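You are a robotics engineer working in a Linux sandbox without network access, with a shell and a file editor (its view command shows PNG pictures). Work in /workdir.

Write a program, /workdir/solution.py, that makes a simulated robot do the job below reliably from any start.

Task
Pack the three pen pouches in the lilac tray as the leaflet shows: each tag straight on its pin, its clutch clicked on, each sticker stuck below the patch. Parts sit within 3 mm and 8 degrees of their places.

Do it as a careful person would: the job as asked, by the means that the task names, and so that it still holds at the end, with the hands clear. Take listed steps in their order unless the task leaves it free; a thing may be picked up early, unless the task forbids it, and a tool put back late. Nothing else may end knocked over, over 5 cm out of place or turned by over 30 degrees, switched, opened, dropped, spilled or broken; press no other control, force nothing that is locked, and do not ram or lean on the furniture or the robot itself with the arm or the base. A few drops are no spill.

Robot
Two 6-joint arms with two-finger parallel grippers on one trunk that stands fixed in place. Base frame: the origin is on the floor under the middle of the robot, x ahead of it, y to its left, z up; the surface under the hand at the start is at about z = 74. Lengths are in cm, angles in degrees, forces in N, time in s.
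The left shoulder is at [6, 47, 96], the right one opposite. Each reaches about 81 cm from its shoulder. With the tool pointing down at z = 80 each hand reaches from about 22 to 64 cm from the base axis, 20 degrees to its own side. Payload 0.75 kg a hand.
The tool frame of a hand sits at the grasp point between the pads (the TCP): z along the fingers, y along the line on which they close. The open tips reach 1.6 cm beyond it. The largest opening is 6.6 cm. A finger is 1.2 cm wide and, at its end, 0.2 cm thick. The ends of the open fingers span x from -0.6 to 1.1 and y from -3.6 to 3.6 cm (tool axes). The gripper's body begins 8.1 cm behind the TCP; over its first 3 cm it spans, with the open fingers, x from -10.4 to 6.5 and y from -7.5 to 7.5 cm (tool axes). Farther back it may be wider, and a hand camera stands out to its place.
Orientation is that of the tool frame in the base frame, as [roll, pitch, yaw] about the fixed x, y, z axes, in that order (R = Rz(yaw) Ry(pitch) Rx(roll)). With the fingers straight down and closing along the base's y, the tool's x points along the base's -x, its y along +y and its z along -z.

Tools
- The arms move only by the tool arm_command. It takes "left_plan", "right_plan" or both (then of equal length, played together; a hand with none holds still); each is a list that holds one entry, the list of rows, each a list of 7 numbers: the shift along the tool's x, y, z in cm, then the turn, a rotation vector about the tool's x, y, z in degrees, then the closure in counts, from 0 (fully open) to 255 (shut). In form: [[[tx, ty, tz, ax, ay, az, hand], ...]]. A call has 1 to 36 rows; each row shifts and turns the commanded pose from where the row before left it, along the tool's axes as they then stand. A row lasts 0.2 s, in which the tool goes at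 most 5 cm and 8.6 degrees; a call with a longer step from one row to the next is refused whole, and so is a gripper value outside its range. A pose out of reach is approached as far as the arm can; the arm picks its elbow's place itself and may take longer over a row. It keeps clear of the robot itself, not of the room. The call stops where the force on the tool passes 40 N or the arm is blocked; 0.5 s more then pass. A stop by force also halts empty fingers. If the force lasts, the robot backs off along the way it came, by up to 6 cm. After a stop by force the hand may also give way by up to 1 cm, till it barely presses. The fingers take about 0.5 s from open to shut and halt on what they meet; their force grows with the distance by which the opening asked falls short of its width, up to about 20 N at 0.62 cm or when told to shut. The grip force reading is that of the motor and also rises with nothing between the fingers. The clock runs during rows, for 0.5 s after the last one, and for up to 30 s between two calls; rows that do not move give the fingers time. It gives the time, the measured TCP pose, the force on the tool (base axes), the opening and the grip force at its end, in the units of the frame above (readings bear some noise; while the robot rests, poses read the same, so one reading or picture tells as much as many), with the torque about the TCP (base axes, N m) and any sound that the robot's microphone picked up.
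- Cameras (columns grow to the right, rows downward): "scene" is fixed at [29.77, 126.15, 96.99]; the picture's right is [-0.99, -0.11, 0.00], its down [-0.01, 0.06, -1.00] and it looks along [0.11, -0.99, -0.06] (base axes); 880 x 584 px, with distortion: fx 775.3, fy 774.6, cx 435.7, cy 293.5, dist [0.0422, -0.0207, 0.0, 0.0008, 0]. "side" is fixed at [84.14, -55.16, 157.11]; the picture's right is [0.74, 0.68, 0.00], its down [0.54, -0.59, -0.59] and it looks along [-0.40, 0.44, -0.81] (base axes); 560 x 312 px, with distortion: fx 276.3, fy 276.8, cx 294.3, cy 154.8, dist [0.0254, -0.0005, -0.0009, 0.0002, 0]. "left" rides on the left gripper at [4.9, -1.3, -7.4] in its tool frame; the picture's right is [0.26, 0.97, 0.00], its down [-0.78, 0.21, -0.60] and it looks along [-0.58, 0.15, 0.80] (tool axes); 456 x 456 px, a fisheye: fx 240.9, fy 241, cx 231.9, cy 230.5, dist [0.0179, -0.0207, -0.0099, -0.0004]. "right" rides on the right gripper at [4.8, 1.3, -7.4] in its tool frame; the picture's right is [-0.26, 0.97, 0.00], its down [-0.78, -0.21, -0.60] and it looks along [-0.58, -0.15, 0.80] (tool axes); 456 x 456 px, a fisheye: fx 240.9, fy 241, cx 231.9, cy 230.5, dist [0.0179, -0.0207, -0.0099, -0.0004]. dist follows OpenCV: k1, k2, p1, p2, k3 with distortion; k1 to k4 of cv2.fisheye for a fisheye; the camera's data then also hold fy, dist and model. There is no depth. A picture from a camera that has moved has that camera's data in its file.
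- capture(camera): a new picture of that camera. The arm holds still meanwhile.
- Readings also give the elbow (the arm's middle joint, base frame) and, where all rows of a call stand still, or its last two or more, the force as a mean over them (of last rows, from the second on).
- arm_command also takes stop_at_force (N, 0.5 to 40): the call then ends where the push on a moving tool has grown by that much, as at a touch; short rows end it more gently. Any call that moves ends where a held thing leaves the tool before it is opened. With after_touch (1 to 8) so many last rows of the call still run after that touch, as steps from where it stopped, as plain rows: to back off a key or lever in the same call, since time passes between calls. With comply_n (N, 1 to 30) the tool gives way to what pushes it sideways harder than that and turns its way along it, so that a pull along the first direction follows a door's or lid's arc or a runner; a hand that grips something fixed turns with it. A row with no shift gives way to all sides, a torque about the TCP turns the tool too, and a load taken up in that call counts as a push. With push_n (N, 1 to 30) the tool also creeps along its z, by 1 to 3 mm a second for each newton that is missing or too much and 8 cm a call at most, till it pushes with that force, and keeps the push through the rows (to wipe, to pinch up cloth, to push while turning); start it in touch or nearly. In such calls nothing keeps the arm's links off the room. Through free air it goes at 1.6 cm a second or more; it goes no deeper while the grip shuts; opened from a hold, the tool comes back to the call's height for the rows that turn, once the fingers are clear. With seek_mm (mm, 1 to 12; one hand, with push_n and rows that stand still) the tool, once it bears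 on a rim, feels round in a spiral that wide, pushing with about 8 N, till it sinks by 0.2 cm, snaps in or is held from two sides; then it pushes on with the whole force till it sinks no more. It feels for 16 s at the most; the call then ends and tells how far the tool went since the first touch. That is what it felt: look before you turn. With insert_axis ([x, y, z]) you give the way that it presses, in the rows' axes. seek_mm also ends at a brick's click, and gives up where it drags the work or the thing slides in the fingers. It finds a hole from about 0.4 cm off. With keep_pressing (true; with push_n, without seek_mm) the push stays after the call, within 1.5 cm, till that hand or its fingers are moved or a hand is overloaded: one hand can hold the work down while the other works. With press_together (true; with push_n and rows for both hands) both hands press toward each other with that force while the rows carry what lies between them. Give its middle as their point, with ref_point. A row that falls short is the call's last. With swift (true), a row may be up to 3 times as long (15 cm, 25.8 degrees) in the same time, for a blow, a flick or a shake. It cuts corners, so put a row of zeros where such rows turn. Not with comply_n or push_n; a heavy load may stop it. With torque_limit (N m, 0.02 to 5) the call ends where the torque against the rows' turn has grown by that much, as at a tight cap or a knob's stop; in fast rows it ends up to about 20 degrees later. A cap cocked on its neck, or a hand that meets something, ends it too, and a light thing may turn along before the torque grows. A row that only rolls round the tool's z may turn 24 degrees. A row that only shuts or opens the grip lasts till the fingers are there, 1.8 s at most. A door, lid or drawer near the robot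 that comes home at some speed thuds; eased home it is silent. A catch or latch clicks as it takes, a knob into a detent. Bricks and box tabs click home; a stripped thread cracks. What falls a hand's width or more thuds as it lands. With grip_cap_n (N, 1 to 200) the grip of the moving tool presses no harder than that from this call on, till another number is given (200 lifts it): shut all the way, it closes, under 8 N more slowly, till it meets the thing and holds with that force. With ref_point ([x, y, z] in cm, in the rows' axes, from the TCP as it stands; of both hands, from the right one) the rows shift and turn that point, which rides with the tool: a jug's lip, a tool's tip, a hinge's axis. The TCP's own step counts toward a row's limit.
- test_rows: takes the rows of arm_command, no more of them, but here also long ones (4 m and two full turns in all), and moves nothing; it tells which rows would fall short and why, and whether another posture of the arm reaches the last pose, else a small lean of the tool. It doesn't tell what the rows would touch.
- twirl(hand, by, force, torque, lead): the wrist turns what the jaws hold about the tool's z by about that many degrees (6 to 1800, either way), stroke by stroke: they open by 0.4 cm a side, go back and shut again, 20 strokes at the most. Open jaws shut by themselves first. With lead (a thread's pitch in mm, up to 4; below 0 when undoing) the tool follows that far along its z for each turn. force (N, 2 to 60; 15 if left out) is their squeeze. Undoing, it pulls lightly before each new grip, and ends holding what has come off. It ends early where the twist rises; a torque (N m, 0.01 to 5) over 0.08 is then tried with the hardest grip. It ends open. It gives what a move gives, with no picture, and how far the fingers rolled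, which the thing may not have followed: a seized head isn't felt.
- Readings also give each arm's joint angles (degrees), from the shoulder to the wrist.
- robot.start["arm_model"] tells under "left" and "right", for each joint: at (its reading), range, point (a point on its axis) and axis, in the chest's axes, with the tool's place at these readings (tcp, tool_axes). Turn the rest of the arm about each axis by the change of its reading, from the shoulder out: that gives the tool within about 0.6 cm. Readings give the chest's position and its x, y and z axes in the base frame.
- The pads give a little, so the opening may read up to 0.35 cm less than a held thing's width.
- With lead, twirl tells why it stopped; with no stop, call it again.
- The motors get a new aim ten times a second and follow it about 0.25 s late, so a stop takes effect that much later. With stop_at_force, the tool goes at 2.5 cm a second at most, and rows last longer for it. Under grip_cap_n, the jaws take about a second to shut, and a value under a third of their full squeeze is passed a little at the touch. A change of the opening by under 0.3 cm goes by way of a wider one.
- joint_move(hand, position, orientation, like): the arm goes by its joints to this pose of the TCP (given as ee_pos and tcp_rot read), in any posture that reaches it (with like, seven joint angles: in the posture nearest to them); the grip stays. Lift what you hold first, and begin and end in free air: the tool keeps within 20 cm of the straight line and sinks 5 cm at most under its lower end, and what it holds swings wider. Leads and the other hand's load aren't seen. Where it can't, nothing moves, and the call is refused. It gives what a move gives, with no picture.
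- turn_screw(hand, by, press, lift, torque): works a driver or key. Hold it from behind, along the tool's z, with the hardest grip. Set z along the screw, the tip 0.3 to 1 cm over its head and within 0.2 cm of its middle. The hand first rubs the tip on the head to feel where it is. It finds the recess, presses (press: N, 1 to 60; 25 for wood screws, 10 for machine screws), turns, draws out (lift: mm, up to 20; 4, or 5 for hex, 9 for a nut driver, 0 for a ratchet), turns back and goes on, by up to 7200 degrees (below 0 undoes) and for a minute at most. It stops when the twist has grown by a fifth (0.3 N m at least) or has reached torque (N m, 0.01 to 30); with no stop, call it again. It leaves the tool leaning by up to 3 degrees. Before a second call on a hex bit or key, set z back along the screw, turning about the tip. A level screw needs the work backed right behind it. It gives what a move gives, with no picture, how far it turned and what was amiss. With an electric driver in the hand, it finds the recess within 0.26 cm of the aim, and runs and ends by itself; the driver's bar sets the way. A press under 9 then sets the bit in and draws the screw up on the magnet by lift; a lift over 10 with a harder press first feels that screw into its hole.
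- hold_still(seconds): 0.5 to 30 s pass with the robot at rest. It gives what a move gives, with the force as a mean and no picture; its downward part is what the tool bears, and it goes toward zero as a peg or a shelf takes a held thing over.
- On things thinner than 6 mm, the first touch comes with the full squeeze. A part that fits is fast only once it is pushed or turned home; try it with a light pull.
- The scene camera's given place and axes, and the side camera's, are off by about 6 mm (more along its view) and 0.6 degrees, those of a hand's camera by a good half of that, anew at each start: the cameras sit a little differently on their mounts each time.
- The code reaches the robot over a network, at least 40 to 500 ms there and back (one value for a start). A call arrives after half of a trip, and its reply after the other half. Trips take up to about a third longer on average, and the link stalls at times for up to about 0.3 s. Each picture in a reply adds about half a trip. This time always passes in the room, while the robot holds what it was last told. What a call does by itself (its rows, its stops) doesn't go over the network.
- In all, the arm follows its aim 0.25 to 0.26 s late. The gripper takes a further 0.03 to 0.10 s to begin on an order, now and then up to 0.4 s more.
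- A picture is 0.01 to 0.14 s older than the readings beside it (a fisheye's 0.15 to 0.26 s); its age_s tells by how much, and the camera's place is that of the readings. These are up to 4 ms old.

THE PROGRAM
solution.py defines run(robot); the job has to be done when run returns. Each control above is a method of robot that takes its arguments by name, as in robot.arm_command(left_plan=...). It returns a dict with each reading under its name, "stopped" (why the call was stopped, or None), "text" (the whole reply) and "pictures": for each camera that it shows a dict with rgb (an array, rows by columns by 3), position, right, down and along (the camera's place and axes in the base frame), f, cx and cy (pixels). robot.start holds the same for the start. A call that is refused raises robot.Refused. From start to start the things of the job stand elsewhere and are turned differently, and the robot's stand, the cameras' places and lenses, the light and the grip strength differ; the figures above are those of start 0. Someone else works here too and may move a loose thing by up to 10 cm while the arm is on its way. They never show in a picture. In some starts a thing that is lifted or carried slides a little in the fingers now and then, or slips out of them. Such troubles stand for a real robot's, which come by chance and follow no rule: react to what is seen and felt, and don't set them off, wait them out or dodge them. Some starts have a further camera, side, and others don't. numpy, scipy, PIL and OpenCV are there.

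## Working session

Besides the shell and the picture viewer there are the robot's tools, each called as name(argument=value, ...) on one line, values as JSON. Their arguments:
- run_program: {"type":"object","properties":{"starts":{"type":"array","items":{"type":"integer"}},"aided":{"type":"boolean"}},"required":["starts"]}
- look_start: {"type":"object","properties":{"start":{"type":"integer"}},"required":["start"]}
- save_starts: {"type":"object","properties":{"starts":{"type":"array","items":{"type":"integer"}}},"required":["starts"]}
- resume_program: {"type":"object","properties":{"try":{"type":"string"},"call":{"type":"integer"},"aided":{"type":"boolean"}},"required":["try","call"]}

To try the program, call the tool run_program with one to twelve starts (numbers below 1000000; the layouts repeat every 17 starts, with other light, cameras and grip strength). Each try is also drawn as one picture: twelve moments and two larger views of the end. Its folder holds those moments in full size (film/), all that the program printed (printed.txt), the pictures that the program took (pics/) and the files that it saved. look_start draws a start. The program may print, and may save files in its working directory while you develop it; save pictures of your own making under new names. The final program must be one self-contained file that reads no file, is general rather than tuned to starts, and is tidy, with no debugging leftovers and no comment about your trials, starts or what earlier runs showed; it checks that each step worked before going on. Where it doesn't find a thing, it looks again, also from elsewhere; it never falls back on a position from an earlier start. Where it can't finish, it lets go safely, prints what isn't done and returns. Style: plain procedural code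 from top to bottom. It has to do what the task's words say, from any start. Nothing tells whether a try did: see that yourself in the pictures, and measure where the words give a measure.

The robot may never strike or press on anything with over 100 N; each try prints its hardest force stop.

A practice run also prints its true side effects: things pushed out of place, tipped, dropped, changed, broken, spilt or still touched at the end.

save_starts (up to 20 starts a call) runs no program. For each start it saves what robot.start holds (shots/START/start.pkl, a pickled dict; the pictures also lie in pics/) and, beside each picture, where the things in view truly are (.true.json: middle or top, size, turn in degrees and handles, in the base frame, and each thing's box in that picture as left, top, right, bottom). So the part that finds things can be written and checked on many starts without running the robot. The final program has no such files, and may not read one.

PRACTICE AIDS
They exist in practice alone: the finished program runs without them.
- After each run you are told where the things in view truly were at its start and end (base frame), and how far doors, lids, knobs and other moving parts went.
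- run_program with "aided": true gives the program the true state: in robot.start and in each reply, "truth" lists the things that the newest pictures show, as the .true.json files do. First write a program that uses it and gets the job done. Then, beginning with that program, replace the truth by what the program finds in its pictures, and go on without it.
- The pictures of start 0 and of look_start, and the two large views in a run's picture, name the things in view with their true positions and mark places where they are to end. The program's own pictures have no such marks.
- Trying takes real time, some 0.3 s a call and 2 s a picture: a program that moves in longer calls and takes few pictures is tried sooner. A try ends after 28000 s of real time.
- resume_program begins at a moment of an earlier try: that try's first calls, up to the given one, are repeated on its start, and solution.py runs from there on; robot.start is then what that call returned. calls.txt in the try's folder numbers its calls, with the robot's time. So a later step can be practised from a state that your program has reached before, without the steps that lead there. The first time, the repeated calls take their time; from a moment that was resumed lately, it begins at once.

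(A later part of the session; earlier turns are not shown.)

```bash
cd /workdir; cat src/85_handle.py; cat tools/wrap.py
```

```text
# ---------------------------------------------------------------- picking and placing

PATCH_MARKS = oblong(PATCH_AT, 0, 0, 2.1, 2.1, 0.1)[::6]
# Where the clutch is aimed, try after try, from where the pin seems to be.
PIN_SEARCH = np.array([(0, 0), (1, 0), (-1, 0), (0, 1), (0, -1), (2, 0), (-2, 0), (1, 1), (1, -1), (-1, 1), (-1, -1)]) * 0.09


def holds(arm, kind):
    return kind.width[0] < arm.opening < kind.width[1]


def finger_room(job, thing, tip):
    """How far fingers that hold a thing at this pose stay from all else; below nought they would touch first."""
    return clearance(blocks_of(job, others(job, thing)), apply(tip, finger_points(thing.kind.width[0] + 0.4)))


def find_again(job, move):
    """Look at a thing from close above its grip; True if it lies as planned."""
    arm, thing, kind = move.arm, move.thing, move.thing.kind
    for lift in (3, 6.5):
        travel(job, arm, viewpoint(job, arm, move.start @ move.grip, apply(thing.pose, kind.hull), lift))
        view = look(arm)
        pose = kind.see(job, view, thing.pose)
        if pose is not None:
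            break
    else:
        forget(job, thing, thing.pose[:3, 3])
        note_things(job, view)
        return False
    planned, colour = move.start, thing.colour
    thing.pose, thing.distance = settled(pose), 0
    thing.colour = colour_of(view, pose) if kind is POUCH else None
    move.start = min(variants(kind, thing.pose), key=lambda each: np.linalg.norm(turn_between(planned, each)))
    return (thing.colour == colour and np.linalg.norm((move.start - planned)[:3, 3]) < 1.5
            and np.linalg.norm(turn_between(planned, move.start)) < 14 * DEG)


def pick(job, move):
    """Take a thing up; the answer is its pose in the fingertips' frame, or None."""
    arm, thing, kind = move.arm, move.thing, move.thing.kind
    set_fingers(arm, kind.opening)
    if not find_again(job, move):
        return None
    tip = move.start @ move.grip
    travel(job, arm, raised(tip, 2.6))
    if home_in(arm, tip[:3, 3] + (0, 0, 0.9), tolerance=0.15 if kind is POUCH else 0.09):
        if finger_room(job, thing, tip) < 0.03 and kind is not CLUTCH:
            sink_to(arm, tip[2, 3] - 0.3, push=1.5, step=0.2)
        else:
            sink_to(arm, tip[2, 3] + 0.05, step=0.4)
        if place_of(arm)[2] < tip[2, 3] + 0.3:
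            set_fingers(arm, 0)
    held = frame(apply(inverse(tip_pose(arm)), tip[:3, 3]) * (1, 0, 1)) @ inverse(move.grip)
    if arm.closure == 255 and holds(arm, kind) and rise(arm, 2.5) and holds(arm, kind):
        job.things = others(job, thing)
        return held
    thing.failures += 1
    let_go(arm, kind)
    return None


def let_go(arm, kind):
    arm.load = []
    set_fingers(arm, kind.opening)
    rise(arm, 2.5)


def see_held(job, view, kind, held):
    """A held thing's pose in the fingertips' frame, as the picture shows it; a small turn is taken for noise."""
    tip = view.pose @ view.tips
    if kind is CLUTCH:
        fit = fit_clutch(view, tip @ held, [0.3, 0.3, 0.08, 0.02, 0.02, 0])
        pose = fit.pose if fit.share > 0.5 else None
    else:
        pose = kind.see(job, view, tip @ held)
    if pose is None:
        return held
    seen = inverse(tip) @ pose
    if np.linalg.norm(turn_between(held, seen)) > 4 * DEG:
        return seen
    return shifted(held, apply(seen, kind.lead) - apply(held, kind.lead))


def lies_true(job, move, held, goal):
    """Whether a new picture shows the held thing level and right over its goal."""
    kind, view = move.thing.kind, look(move.arm)
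    pose = inverse(goal) @ view.pose @ view.tips @ see_held(job, view, kind, held)
    return np.hypot(*(apply(pose, kind.lead) - kind.lead)[:2]) < 0.2 and tilt_of(pose) < 12 * DEG and abs(yaw_of(pose)) < 6 * DEG


def click_on(arm, foot, seat):
    """Feel a clutch onto the pin's tip and push it home; True once it has clicked."""
    sink_to(arm, seat[2] + 1.0, foot, step=0.2)
    sink_to(arm, seat[2] + 0.35, foot, push=2.5, step=0.2)
    if place_of(arm, foot)[2] > seat[2] + 0.55:
        return False
    for _ in range(10):
        if "snap" in str(arm.reply.get("heard")) or arm.force[2] > arm.drag + 9:
            break
        slide(arm, (0, 0, -0.2))
    return place_of(arm, foot)[2] < seat[2] + 0.25


def lower(job, move, held, goal, attempt):
    """Bring a held thing down onto its goal; True once it is there."""
    arm, thing, kind = move.arm, move.thing, move.thing.kind
    lead, target = apply(held, kind.lead), apply(goal, kind.lead)
    if kind is CLUTCH and move.colour:
        target[:2] += PIN_SEARCH[attempt % len(PIN_SEARCH)]
    if not home_in(arm, target + (0, 0, kind.hover), lead, kind.tolerance if move.colour else 0.12):
        return False
    if kind is CLUTCH and move.colour:
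        return click_on(arm, lead, target)
    rest = target[2] + max(0, -finger_room(job, thing, goal @ inverse(held)))
    sink_to(arm, rest + (0.3 if kind is STICKER else 0), lead, push=3, step=0.4)
    if move.colour and kind is not POUCH and not lies_true(job, move, held, goal):
        return False
    if kind is STICKER:
        sink_to(arm, rest - 0.3, lead, push=4, step=0.2)
    return place_of(arm, lead)[2] < rest + 0.4


def deliver(job, move, held):
    """Carry a held thing to the move's end and set it down; True if it got there."""
    arm, thing, kind, goal = move.arm, move.thing, move.thing.kind, move.end
    pouch = placed(job, POUCH, move.colour) if move.colour and kind is not POUCH else None
    marks = apply(pouch.pose, PATCH_MARKS) if pouch else apply(goal, lattice(3, 3, 3)).reshape(-1, 3)
    tip, unseen = goal @ move.grip, 0
    for attempt in range(len(PIN_SEARCH) if pouch and kind is CLUTCH else 4):
        arm.load = [apply(held, kind.hull)]
        travel(job, arm, viewpoint(job, arm, tip, marks, kind.hover + 1.2 + 2 * unseen))
        if not holds(arm, kind):
            return False
        view = look(arm)
        held = see_held(job, view, kind, held)
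        mask_out(view, apply(view.pose @ view.tips @ held, kind.hull))
        moved = sight_pouch(view, pouch) if pouch else sight_tray(job, view) if kind is POUCH and is_over_tray(job, goal) else np.eye(4)
        if moved is None and unseen < 2:
            unseen += 1
            continue
        goal = goal if moved is None else moved @ goal
        turned = goal @ inverse(held)
        tip = turned if np.isfinite(strain(arm, turned)) and body_clearance(job, blocks_of(job, job.things), turned) > 0.3 else goal @ move.grip
        thing.pose = goal
        travel(job, arm, raised(tip, kind.hover + 1.7))
        if holds(arm, kind) and lower(job, move, held, goal, attempt):
            return True
        if not holds(arm, kind):
            return False
        rise(arm, 2)
    return False


def is_over_tray(job, pose):
    return (np.abs(apply(inverse(job.tray), pose[:3, 3])[:2]) < TRAY_HALF).all()


def press_down(job, arm, sticker):
    """Press a sticker's middle with the shut fingertips."""
    set_fingers(arm, 0)
    corner = finger_corners(0)[0, 0] * (1, 0, 1)
    corner = corner[np.argmin((corner @ arm.meant.T)[:, 2])] * (abs(arm.meant[2, 0]) > 0.05)
    if home_in(arm, sticker.pose[:3, 3] + (0, 0, 0.8), corner, 0.3):
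        sink_to(arm, sticker.pose[2, 3] - 0.8, corner, push=6, step=0.25)
    rise(arm, 2.5)
    set_fingers(arm, STICKER.opening)


def carry_out(job, move):
    """Pick a thing up and put it where the move ends, or else back where it lay."""
    arm, thing, kind = move.arm, move.thing, move.thing.kind
    held = pick(job, move)
    if held is None:
        return
    done = deliver(job, move, held)
    if not done and holds(arm, kind):
        thing.failures += 1
        move = altered(move, end=move.start, rest=move.start, colour=None)
        done = deliver(job, move, held)
    lost_at = place_of(arm)
    let_go(arm, kind)
    if not done:
        return forget(job, thing, lost_at)
    thing.pose = thing.pose @ inverse(move.end) @ move.rest
    job.things.append(thing)
    if move.colour:
        if kind is STICKER:
            press_down(job, arm, thing)
        check(job, thing, move.colour, arm)


# ---------------------------------------------------------------- checking

def check(job, thing, colour, arm=None):
    """Look whether a thing is in its place, from near where an arm stands and then from elsewhere."""
    kind, pouch = thing.kind, placed(job, POUCH, colour)
    marks = np.vstack([apply(thing.pose, kind.hull), apply((pouch or thing).pose, PATCH_MARKS)])
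    for swing in (None, 0, 30, -30)[arm is None:]:
        if swing is None:
            travel(job, arm, viewpoint(job, arm, frame(place_of(arm), arm.meant), marks, 0.5))
        view = look(arm) if swing is None else look_at(job, marks.mean(axis=0), 5, swing)
        base = sight_tray(job, view) if kind is POUCH else sight_pouch(view, pouch)
        pose = kind.see(job, view, thing.pose)
        if pose is not None and (base is not None or kind is POUCH):
            break
    if pose is None:
        return forget(job, thing, thing.pose[:3, 3])
    thing.pose = settled(pose)
    miss = inverse(goal_of(job, kind, colour)) @ pose
    straight = tilt_of(miss) < 8 * DEG and (kind is CLUTCH or abs(yaw_of(miss)) < 7 * DEG)
    thing.home = colour if straight and np.hypot(*miss[:2, 3]) < 0.29 and abs(miss[2, 3]) < 0.4 else None


def do_step(job, kind):
    """Put all things of one kind in their places."""
    searches = 0
    for _ in range(24):
        if not open_places(job, kind):
            break
        move = next_move(job, kind) if searches or all_known(job, kind) else None
        if move:
            carry_out(job, move)
        elif searches < 5:
            searches += 1
            if all_known(job, kind):
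                job.things = [thing for thing in job.things if thing.home or thing.kind is not kind]
            search(job, [kind])
        else:
            break


def run(robot):
    job = new_job(robot)
    if find_tray(job) and all(calibrate(job, arm) for arm in job.arms.values()):
        job.hint = np.array([0, 25, 0])
        search(job, KINDS)
        note_rails(job)
        for kind in KINDS:
            do_step(job, kind)
    park(job, job.working)
    for kind, colour in product(KINDS, POCKETS):
        if not placed(job, kind, colour):
            print(f"Not done: the {colour} pouch" + ("" if kind is POUCH else f"'s {kind.name}") + " isn't in its place.")
"""Development wrapper: logs what core does, and saves the job so that a try can be resumed."""
from dev import *
import io,time,traceback,os
class W: robot=None;log=[];states={};replies={};job=None;lines=[];C=None;truth=None
class Robot:
    def __init__(s,r,n): s.r=r;s.n=n;s.start=r.start;s.Refused=r.Refused
    def __getattr__(s,name):
        f=getattr(s.r,name)
        def g(**k):
            s.n+=1;r=f(**k)
            if name=='capture': W.truth=truth(r) if 'truth' in r else None
            else:
                W.replies[s.n]={k:v for k,v in r.items() if k not in('pictures','truth','text')};W.replies[s.n]['who']=[f.name for f in traceback.extract_stack()[-7:-2]]
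                h='left' if 'left_plan' in k else 'right';W.replies[s.n]['hand']=h
                if r['stopped'] or r.get('heard'): say('  !!',r['stopped'],r.get('heard'),W.replies[s.n]['who'][-3:])
            return r
        return g
def say(*a):
    W.lines.append(f'{W.robot.n} '+' '.join(str(x) for x in a))
class P(pickle.Pickler):
    def persistent_id(s,o):
        if o is W.robot: return 'robot'
        for k in KINDS:
            if o is k: return k.name
        if isinstance(o,SimpleNamespace) and hasattr(o,'grey'): return ('view',{k:v for k,v in vars(o).items() if k in('focal','centre','dist')})
class U(pickle.Unpickler):
    def persistent_load(s,p):
        if p=='robot': return W.robot
        if p[0]=='view':
            v=SimpleNamespace(**p[1]);v.rgb=np.zeros((456,456,3));v.clear=np.zeros((456,456));return unstrip(v)
        return {k.name:k for k in KINDS}[p]
def dumps(o): b=io.BytesIO();P(b).dump(o);return b.getvalue()
def loads(b): return U(io.BytesIO(b)).load()
def hand(T): return f"y{np.arctan2(-T[0,1],T[1,1])/DEG:.0f}p{np.arctan2(-T[2,0],-T[2,2])/DEG:.0f}"
def pose(T): return None if T is None else f"({T[0,3]:.2f},{T[1,3]:.2f},{T[2,3]:.2f} y{yaw_of(T)/DEG:.0f} t{tilt_of(T)/DEG:.0f})"
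def true_of(kind,T):
    if not W.truth or T is None or W.C is None: return ''
    c=[t for t in W.truth if kind.name in t['name'] and 'leaflet' not in t['name']]
    if not c: return ''
    t=min(c,key=lambda t:np.linalg.norm(t['centre']-W.C-T[:3,3]));x=t['centre']-W.C
    return f"T({x[0]:.1f},{x[1]:.1f},{x[2]:.1f} y{wrapped((t['yaw']+90)*DEG)/DEG:.0f} t{t['tilt']})"
def hook(name,after=None,before=None):
    f=getattr(core,name,None)
    if f is None: return
    def g(*a,**k):
        x=before(*a,**k) if before else None
        r=f(*a,**k)
        if after: after(r,x,*a,**k)
        return r
    setattr(core,name,g)
def on_look(v,x,arm):
    names=[f.name for f in traceback.extract_stack()[:-2] if f.name not in('g','look_at')]
    if W.C is None and W.truth:
        t=[t for t in W.truth if 'tray' in t['name']]
        if t: W.C=np.array([*t[0]['centre'][:2],76.5])
    W.log.append((names[-1],strip(v),dict(call=W.robot.n,truth=W.truth,C=W.C,job=dumps(SimpleNamespace(tray=W.job.tray,rails=W.job.rails,things=W.job.things,arms=None)))))
def keep(job,kind): W.states[W.robot.n]=dumps((job,kind,W.C))
def install():
    hook('new_job',lambda r,x,robot:setattr(W,'job',r))
    hook('look',on_look)
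    hook('calibrate',lambda r,x,job,arm:say('cal',arm.hand,len(arm.sightings),np.round(arm.errors[:9]/DEG,1),arm.fingers_seen))
    hook('search',lambda r,x,job,kinds:say('search',' '.join(f"{t.colour or t.kind.name[0]}({t.pose[0,3]:.0f},{t.pose[1,3]:.0f})" for t in job.things if t.kind in kinds)))
    hook('next_move',lambda m,x,job,kind:say('MOVE',kind.name,*((m.arm.hand,f'{m.cost:.0f}',pose(m.start),hand(m.start@m.grip),'>',m.colour or pose(m.end),hand(m.end@m.grip)) if m else ('none',))),keep)
    hook('find_again',lambda r,x,job,m:say(' seen',f'v{len(W.log)-1}',r,pose(m.thing.pose),true_of(m.thing.kind,m.thing.pose)))
    hook('pick',lambda r,x,job,m:say(' picked',pose(None if r is None else m.grip@r),m.arm.opening))
    hook('see_held',lambda r,x,job,v,kind,held,*a,**k:say(' held',f'v{len(W.log)-1}','UNSEEN' if r is held else pose(inverse(held)@r),pose(v.pose@v.tips@r),true_of(kind,v.pose@v.tips@r)))
    hook('sight_pouch',lambda r,x,v,p:say(' patch',r is not None and pose(p.pose)))
    hook('sight_tray',lambda r,x,job,v:say(' tray',r is not None and pose(job.tray)))
    hook('home_in',lambda r,x,arm,goal,point=ORIGIN,*a,**k:say(' home',r,np.round(place_of(arm,point)-goal,2),f'{W.robot.n-x}c drag {arm.drag:.1f}'),lambda *a,**k:W.robot.n)
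    hook('lower',lambda r,x,job,m,held,goal,*a:say(' lowered',r,np.round(place_of(m.arm,apply(held,m.thing.kind.lead))-apply(goal,m.thing.kind.lead),2),m.arm.force))
    hook('check',lambda r,x,job,t,c,*a:say(' CHECK',f'v{len(W.log)-1}',t.kind.name,c,t.home==c,pose(inverse(goal_of(job,t.kind,c))@t.pose),true_of(t.kind,t.pose)))
    hook('forget',lambda r,x,job,t,p:say(' FORGET',t.kind.name))
def main(robot,resume=None,kinds=None,then=None):
    """resume: {start's chest/arm signature is not needed}: (run, call)"""
    t0=time.time();W.robot=Robot(robot,resume[1] if resume else 0);install()
    try:
        if resume:
            job,kind,W.C=loads(pickle.load(open(f'/workdir/runs/{resume[0]}/states.pkl','rb'))[resume[1]]);W.job=job
            if then: then(job)
            else:
                for k in kinds or KINDS[KINDS.index(kind):]: core.do_step(job,k)
        else: core.run(W.robot)
    except BaseException: say(traceback.format_exc());print(traceback.format_exc()[-900:])
    finally:
        pickle.dump(W.log,open('log.pkl','wb'));pickle.dump(W.states,open('states.pkl','wb'));pickle.dump(W.replies,open('replies.pkl','wb'))
        open('trace.txt','w').write('\n'.join(W.lines)+'\n')
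        print('calls',W.robot.n,'views',len(W.log),'real',round(time.time()-t0),'cpu',round(time.process_time()),'home',sum(1 for t in W.job.things if t.home))
```

```bash
cd /workdir; cat src/00_head.py src/10_frames.py src/20_arm.py src/30_motion.py
```

```text
"""Pack three pen pouches in the tray, then give each its tag, its clutch and its sticker.

Lengths are in cm and angles in radians.  The world frame is the tray's frame as first seen:
its origin is the middle of the tray's top, x points away from the robot and z up.  Each arm's
true pose is learnt from its hand camera's views of the tray, and every grasp and placement is
aimed from close pictures and checked afterwards.
"""
from itertools import product
from types import SimpleNamespace

import cv2
import numpy as np
from scipy.optimize import least_squares
from scipy.spatial.transform import Rotation

DEG = np.pi / 180
HANDS = ("right", "left")
ORIGIN = np.zeros(3)


# ---------------------------------------------------------------- frames

def frame(position=(0, 0, 0), rotation=None):
    pose = np.eye(4)
    pose[:3, 3] = position
    if rotation is not None:
        pose[:3, :3] = rotation
    return pose


def about_x(angle):
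    c, s = np.cos(angle), np.sin(angle)
    return np.array([[1, 0, 0], [0, c, -s], [0, s, c]])


def about_y(angle):
    c, s = np.cos(angle), np.sin(angle)
    return np.array([[c, 0, s], [0, 1, 0], [-s, 0, c]])


def about_z(angle):
    c, s = np.cos(angle), np.sin(angle)
    return np.array([[c, -s, 0], [s, c, 0], [0, 0, 1]])


def twist(six):
    """The pose for a shift and a rotation vector."""
    return frame(six[:3], cv2.Rodrigues(np.array(six[3:6], float))[0])


def turn_between(a, b):
    """The rotation vector, in world axes, that takes pose a to pose b."""
    return Rotation.from_matrix(b[:3, :3] @ a[:3, :3].T).as_rotvec()


def inverse(pose):
    return frame(-pose[:3, :3].T @ pose[:3, 3], pose[:3, :3].T)


def apply(pose, points):
    return np.asarray(points, float) @ pose[:3, :3].T + pose[:3, 3]


def shifted(pose, shift):
    return frame(pose[:3, 3] + shift, pose[:3, :3])


def raised(pose, height):
    return shifted(pose, (0, 0, height))


def level(position, yaw=0.0):
    return frame(position, about_z(yaw))


def yaw_of(pose):
    return np.arctan2(pose[1, 0], pose[0, 0])


def tilt_of(pose):
    return np.arccos(np.clip(pose[2, 2], -1, 1))


def wrapped(angle):
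    return (angle + np.pi) % (2 * np.pi) - np.pi


def pointing(position, yaw=0.0, pitch=0.0):
    """A tool pose with the fingers down, leaning by pitch toward the heading yaw."""
    return frame(position, about_z(yaw) @ about_y(np.pi - pitch))


def backed(pose, distance):
    """A tool pose drawn back along its fingers."""
    return pose @ frame((0, 0, -distance))


def six_of(pose):
    return np.r_[pose[:3, 3], cv2.Rodrigues(pose[:3, :3])[0].ravel()]


def apart(a, b):
    """How far two poses lie from each other, seen from above."""
    return np.hypot(*(a[:2, 3] - b[:2, 3]))


# ---------------------------------------------------------------- arm model

JOINTS = [0, 1, 3, 4, 5, 6]
FINGERTIP = (0.35, 0, 1.6)            # the point between the ends of the fingers, from the TCP
# Spread of an arm's unknowns: joint zeros; sag of shoulder, elbow and wrist; camera mount; base.
ERROR_SPREAD = np.r_[np.array([1.5, 1.0, 1.0, 4.0, 4.0, 2.0, 0.4, 0.3, 0.2]) * DEG,
                     0.5, 0.5, 0.8, [0.6 * DEG] * 3, [2.5] * 3, [0.4 * DEG, 0.4 * DEG, 2 * DEG]]
MOUNT, BASE = slice(9, 15), slice(15, 21)
# How far a joint's command leads the joint when it moves down and when it moves up.
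SLACK = np.array([[-0.28, -1.55, -0.3, -0.1, -0.3, -0.2], [0.28, 0.15, 0.45, 0.1, -0.1, 0.2]]) * DEG
SLACK_DOUBT = np.array([0.3, 1.5, 1.0, 0.4, 0.4, 0.4]) * DEG
TRAY_GUESS = np.array([46, -12, 76.5])                    # where, in the base frame, the search for the tray begins


def new_arm(robot, hand):
    start = robot.start
    model = start["arm_model"][hand]
    points = np.array(model["point"])[JOINTS]
    at = np.array(model["at"])[JOINTS] * DEG
    upper = points[2] - points[1]
    arm = SimpleNamespace(
        robot=robot, hand=hand, side=np.sign(model["axis"][0][2]),
        shoulder=points[1] + start["chest position"], upper=np.linalg.norm(upper),
        bend=np.arctan2(np.hypot(*upper[:2]), upper[2]) - at[1],
        fore=np.linalg.norm(points[4] - points[2]), wrist=np.linalg.norm(model["tcp"] - points[4]),
        limits=np.array(model["range"])[JOINTS].T * DEG, slack=SLACK.copy(), closure=0, drag=4.0, load=[],
        errors=np.zeros(len(ERROR_SPREAD)), base=frame(-TRAY_GUESS), sightings=[], fingers_seen=False)
    take_readings(arm, start)
    arm.aim = arm.q.copy()
    arm.mount = inverse(forward(arm, arm.q)) @ stated_camera(start["pictures"][hand])
    arm.tips = inverse(arm.mount) @ frame(FINGERTIP)
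    arm.meant = tip_pose(arm)[:3, :3]
    arm.view = view_of(arm, start["pictures"][hand])
    return arm


def forward(arm, q):
    """The TCP's pose in the base frame for the joint angles q."""
    swing = about_z(arm.side * q[0])
    a, b = q[1] + arm.bend, q[1] + q[2]
    wrist = arm.shoulder + swing @ (arm.upper * np.sin(a) + arm.fore * np.sin(b), 0,
                                    arm.upper * np.cos(a) + arm.fore * np.cos(b))
    axes = swing @ about_y(b) @ about_z(arm.side * q[3]) @ about_y(q[4]) @ about_z(arm.side * q[5])
    return frame(wrist + arm.wrist * axes[:, 2], axes)


def backward(arm, pose):
    """The joint angles for TCP poses in the base frame, or for the nearest ones within reach."""
    x, y, z = np.moveaxis(pose[..., :3, 3] - arm.wrist * pose[..., :3, 2] - arm.shoulder, -1, 0)
    span = np.clip(np.sqrt(x * x + y * y + z * z), 5, arm.upper + arm.fore - 0.01)
    swing, lean = np.arctan2(y, x), np.arctan2(np.hypot(x, y), z)
    upper = lean - np.arccos((arm.upper ** 2 + span ** 2 - arm.fore ** 2) / (2 * arm.upper * span)) - arm.bend
    fore = lean + np.arccos((arm.fore ** 2 + span ** 2 - arm.upper ** 2) / (2 * arm.fore * span))
    east, north, up = np.moveaxis(pose[..., :3, :3], (-2, -1), (0, 1))
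    ahead, aside = np.cos(swing) * east + np.sin(swing) * north, np.cos(swing) * north - np.sin(swing) * east
    across, along = np.cos(fore) * ahead - np.sin(fore) * up, np.sin(fore) * ahead + np.cos(fore) * up
    return np.stack([arm.side * swing, upper, fore - upper, arm.side * np.arctan2(aside[2], across[2]),
                     np.arccos(np.clip(along[2], -1, 1)), arm.side * np.arctan2(along[1], -along[0])], axis=-1)


def jacobian(arm, q):
    pose = forward(arm, q)
    columns = []
    for step in np.eye(6) * 1e-5:
        near = forward(arm, q + step)
        spin = near[:3, :3] @ pose[:3, :3].T
        columns.append(np.r_[near[:3, 3] - pose[:3, 3], spin[2, 1], spin[0, 2], spin[1, 0]] / 1e-5)
    return np.array(columns).T


def sharpened(arm, q, read, turn_error):
    """Blend rounded joint angles with a finer reading of the TCP's pose."""
    pose = forward(arm, q)
    weight = np.repeat([1 / 0.012, 1 / turn_error], 3)
    slope = jacobian(arm, q) * weight[:, None]
    miss = np.r_[read[:3, 3] - pose[:3, 3], turn_between(pose, read)] * weight
    return q + np.linalg.solve(slope.T @ slope + np.eye(6) / 0.001 ** 2, slope.T @ miss)


def take_readings(arm, reply):
    axes = Rotation.from_euler("xyz", reply[arm.hand + "_tcp_rot"], degrees=True).as_matrix()
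    arm.q = sharpened(arm, np.array(reply[arm.hand + "_joint angles"])[JOINTS] * DEG,
                      frame(reply[arm.hand + "_ee_pos"], axes), 0.001)
    arm.opening = reply[arm.hand + "_opening"]
    arm.force = np.array(reply.get(arm.hand + "_mean force", reply[arm.hand + "_wrist_force"]))
    arm.reply = reply


def joint_errors(arm, q, errors):
    """What has to be added to the read joint angles to get the true ones."""
    upper, fore, roll, nod = q[..., 1] + arm.bend, q[..., 1] + q[..., 2], arm.side * q[..., 3], q[..., 4]
    sag = errors[8] + 0.25 * DEG
    return errors[:6] + np.stack([0 * nod, errors[6] * (np.sin(upper) + 0.6 * np.sin(fore) - 1.3), errors[7] * (np.sin(fore) - 1),
                                  -sag * arm.side * np.sin(fore) * np.sin(roll) * np.sin(nod),
                                  sag * (np.cos(fore) * np.sin(nod) + np.sin(fore) * np.cos(roll) * np.cos(nod)), 0 * nod], axis=-1)


def camera_pose(arm, q=None, errors=None):
    """The hand camera's true pose in the world."""
    q = arm.q if q is None else q
    errors = arm.errors if errors is None else errors
    return (twist(errors[BASE]) @ arm.base @ forward(arm, q + joint_errors(arm, q, errors))
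            @ arm.mount @ twist(errors[MOUNT]))


def tip_pose(arm, q=None):
    """The true pose, in the world, of the point between the fingertips."""
    return camera_pose(arm, q) @ arm.tips


def joints_for(arm, tip):
    """The joint readings at which the fingertips are at this world pose."""
    q = backward(arm, inverse(twist(arm.errors[BASE]) @ arm.base) @ tip
                 @ inverse(arm.mount @ twist(arm.errors[MOUNT]) @ arm.tips))
    return q - joint_errors(arm, q - arm.errors[:6], arm.errors)


def strain(arm, tip):
    """A cost for reaching poses: it grows toward a stretched elbow and the joints' stops, and is endless beyond."""
    q = joints_for(arm, tip)
    room = 2.5 * np.minimum(q - arm.limits[0], arm.limits[1] - q).min(axis=-1)
    ease = np.minimum(room, np.minimum(q[..., 2] - arm.bend - 14 * DEG, 2 * q[..., 4] - 20 * DEG)) / DEG
    twisted = (q[..., 3] / (90 * DEG)) ** 2 + (q[..., 5] / (140 * DEG)) ** 2
    return np.where(ease < 5, np.inf, (np.maximum(0, 26 - ease) / 12) ** 2 + twisted)


def heading(arm, place):
    """The direction from the arm's shoulder to a place."""
    x, y, _ = place - apply(arm.base, arm.shoulder)
    return np.arctan2(y, x)


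# ---------------------------------------------------------------- motion

def play(arm, aims, closure=None, still=2, **options):
    """Lead the arm through joint commands, one row each, and read where it has come to rest."""
    closures = np.broadcast_to(arm.closure if closure is None else closure, len(aims) + still)
    rows, pose = [], forward(arm, arm.aim)
    for aim in aims:
        following = forward(arm, aim)
        step = inverse(pose) @ following
        rows.append([*step[:3, 3], *Rotation.from_matrix(step[:3, :3]).as_rotvec(degrees=True)])
        pose = following
    rows = np.column_stack([rows + [[0] * 6] * still, closures]).astype(float).tolist()
    for first in range(0, len(rows), 36):
        reply = arm.robot.arm_command(**{arm.hand + "_plan": [rows[first:first + 36]]}, **options)
        take_readings(arm, reply)
        if reply["stopped"]:
            break
    arm.closure = closures[-1]
    if reply["stopped"]:
        arm.aim = arm.q.copy()
    elif len(aims):
        arm.aim = np.array(aims[-1])
    return not reply["stopped"]


def in_rows(arm, corners, step):
    """Cut a path through joint space into rows no longer than step, with a soft start and stop."""
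    path = np.vstack([corners[:1]] + [np.linspace(a, b, 7)[1:] for a, b in zip(corners[:-1], corners[1:])])
    poses = [forward(arm, q) for q in path]
    needs = [max(np.linalg.norm(b[:3, 3] - a[:3, 3]) / step, np.linalg.norm(turn_between(a, b)) / (7 * DEG),
                 np.abs(change[:3]).max() / (1.5 * step * DEG), np.abs(change).max() / (9 * DEG)) + 1e-6
             for a, b, change in zip(poses[:-1], poses[1:], np.diff(path, axis=0))]
    marks = np.r_[0, np.cumsum(needs)]
    count = int(marks[-1]) + 4
    speeds = np.minimum(1, (np.minimum(np.arange(count), np.arange(count)[::-1]) + 0.5) / 3)
    reached = np.cumsum(speeds) / speeds.sum() * marks[-1]
    return list(np.stack([np.interp(reached, marks, column) for column in path.T], axis=1))


def learn_slack(arm, before):
    """A joint that has just moved shows where that edge of its slack lies.

    A lead far outside the usual slack means that the robot's command isn't where it was taken to be.
    """
    lead = np.clip(arm.aim - arm.q, SLACK[0] - SLACK_DOUBT, SLACK[1] + SLACK_DOUBT)
    moved, width = arm.q - before, SLACK[1] - SLACK[0]
    low = np.clip(arm.slack[0], lead - width, lead)
    low = np.where(moved > 0.1 * DEG, lead - width, np.where(moved < -0.1 * DEG, lead, low))
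    arm.aim, arm.slack = arm.q + lead, np.array([low, low + width])


def follow(arm, path, step=3.0):
    """Move through joint positions, with each joint's slack taken up."""
    corners, before, q = [arm.aim], arm.q, arm.q
    for following in path:
        before, q = q, following
        corners.append(q + np.where(q > before, arm.slack[1], arm.slack[0]))
    arrived = play(arm, in_rows(arm, corners, step))
    if arrived:
        learn_slack(arm, before)
    return arrived


def go(arm, *tips, step=3.0):
    arm.meant = tips[-1][:3, :3]
    return follow(arm, [joints_for(arm, tip) for tip in tips], step)


def rise(arm, height):
    """Lift the fingertips straight up; the joints' slack is taken up first."""
    tip = frame(tip_pose(arm)[:3, 3], arm.meant)
    return go(arm, raised(tip, 0.05), *(raised(tip, height * k / 3) for k in (1, 2, 3)), step=1.0)


def slide(arm, *shifts):
    """Shift the commanded pose without turning it; small turns would jolt the wrist."""
    pose, aims = forward(arm, arm.aim), []
    for shift in shifts:
        count = max(1, round(np.linalg.norm(shift) / 0.4))
        aims += [backward(arm, shifted(pose, np.multiply(shift, (k + 1) / count))) for k in range(count)]
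        pose = shifted(pose, shift)
    return play(arm, aims)


def place_of(arm, point=ORIGIN):
    """Where a point that rides with the fingertips is."""
    return apply(tip_pose(arm), point)


def sink_to(arm, height, point=ORIGIN, push=4.0, step=0.6, within=0.12):
    """Lower a point that rides with the fingertips to a height; False if it meets something first."""
    for _ in range(30):
        left = place_of(arm, point)[2] - height
        if left < within:
            return True
        before = arm.q
        if not slide(arm, (0, 0, -np.clip(0.85 * left, 0.2, step))) or arm.force[2] > arm.drag + push:
            break
        if arm.force[2] < arm.drag + 0.7:
            learn_slack(arm, before)
    return False


def home_in(arm, goal, point=ORIGIN, tolerance=0.1, tries=8):
    """Bring a point that rides with the fingertips onto a goal in free air, from above.

    The joints stick, so a small miss can't be corrected in place: the hand draws back and comes in
    again the same way, with its command shifted by what was missed.  On the way down it feels how
    much of the force reading is the joints' own drag.
    """
    aside = about_z(heading(arm, goal))[:, 1]
    for attempt in range(tries):
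        shift = (goal - place_of(arm, point)) * (1 if attempt < 3 else 0.6) + (0, 0, 0.15)
        if not slide(arm, (0, 0, shift[2] + 2), shift * (1, 1, 0) + 0.9 * aside, -0.9 * aside - (0, 0, 0.8), (0, 0, -1.2)):
            return False
        arm.drag = max(arm.force[2], arm.drag if attempt else 2)
        if not sink_to(arm, goal[2], point, within=0.25):
            return False
        miss = goal - place_of(arm, point)
        if np.hypot(*miss[:2]) < tolerance * (1 + attempt / 10) and miss[2] < 0.2:
            break
    return np.hypot(*miss[:2]) < 2.5 * tolerance


def closure_for(opening):
    return np.clip(np.round(255 * (1 - opening / FULL_OPENING)), 0, 255)


def set_fingers(arm, opening):
    return play(arm, [], closure_for(opening), still=6, grip_cap_n=20)
```

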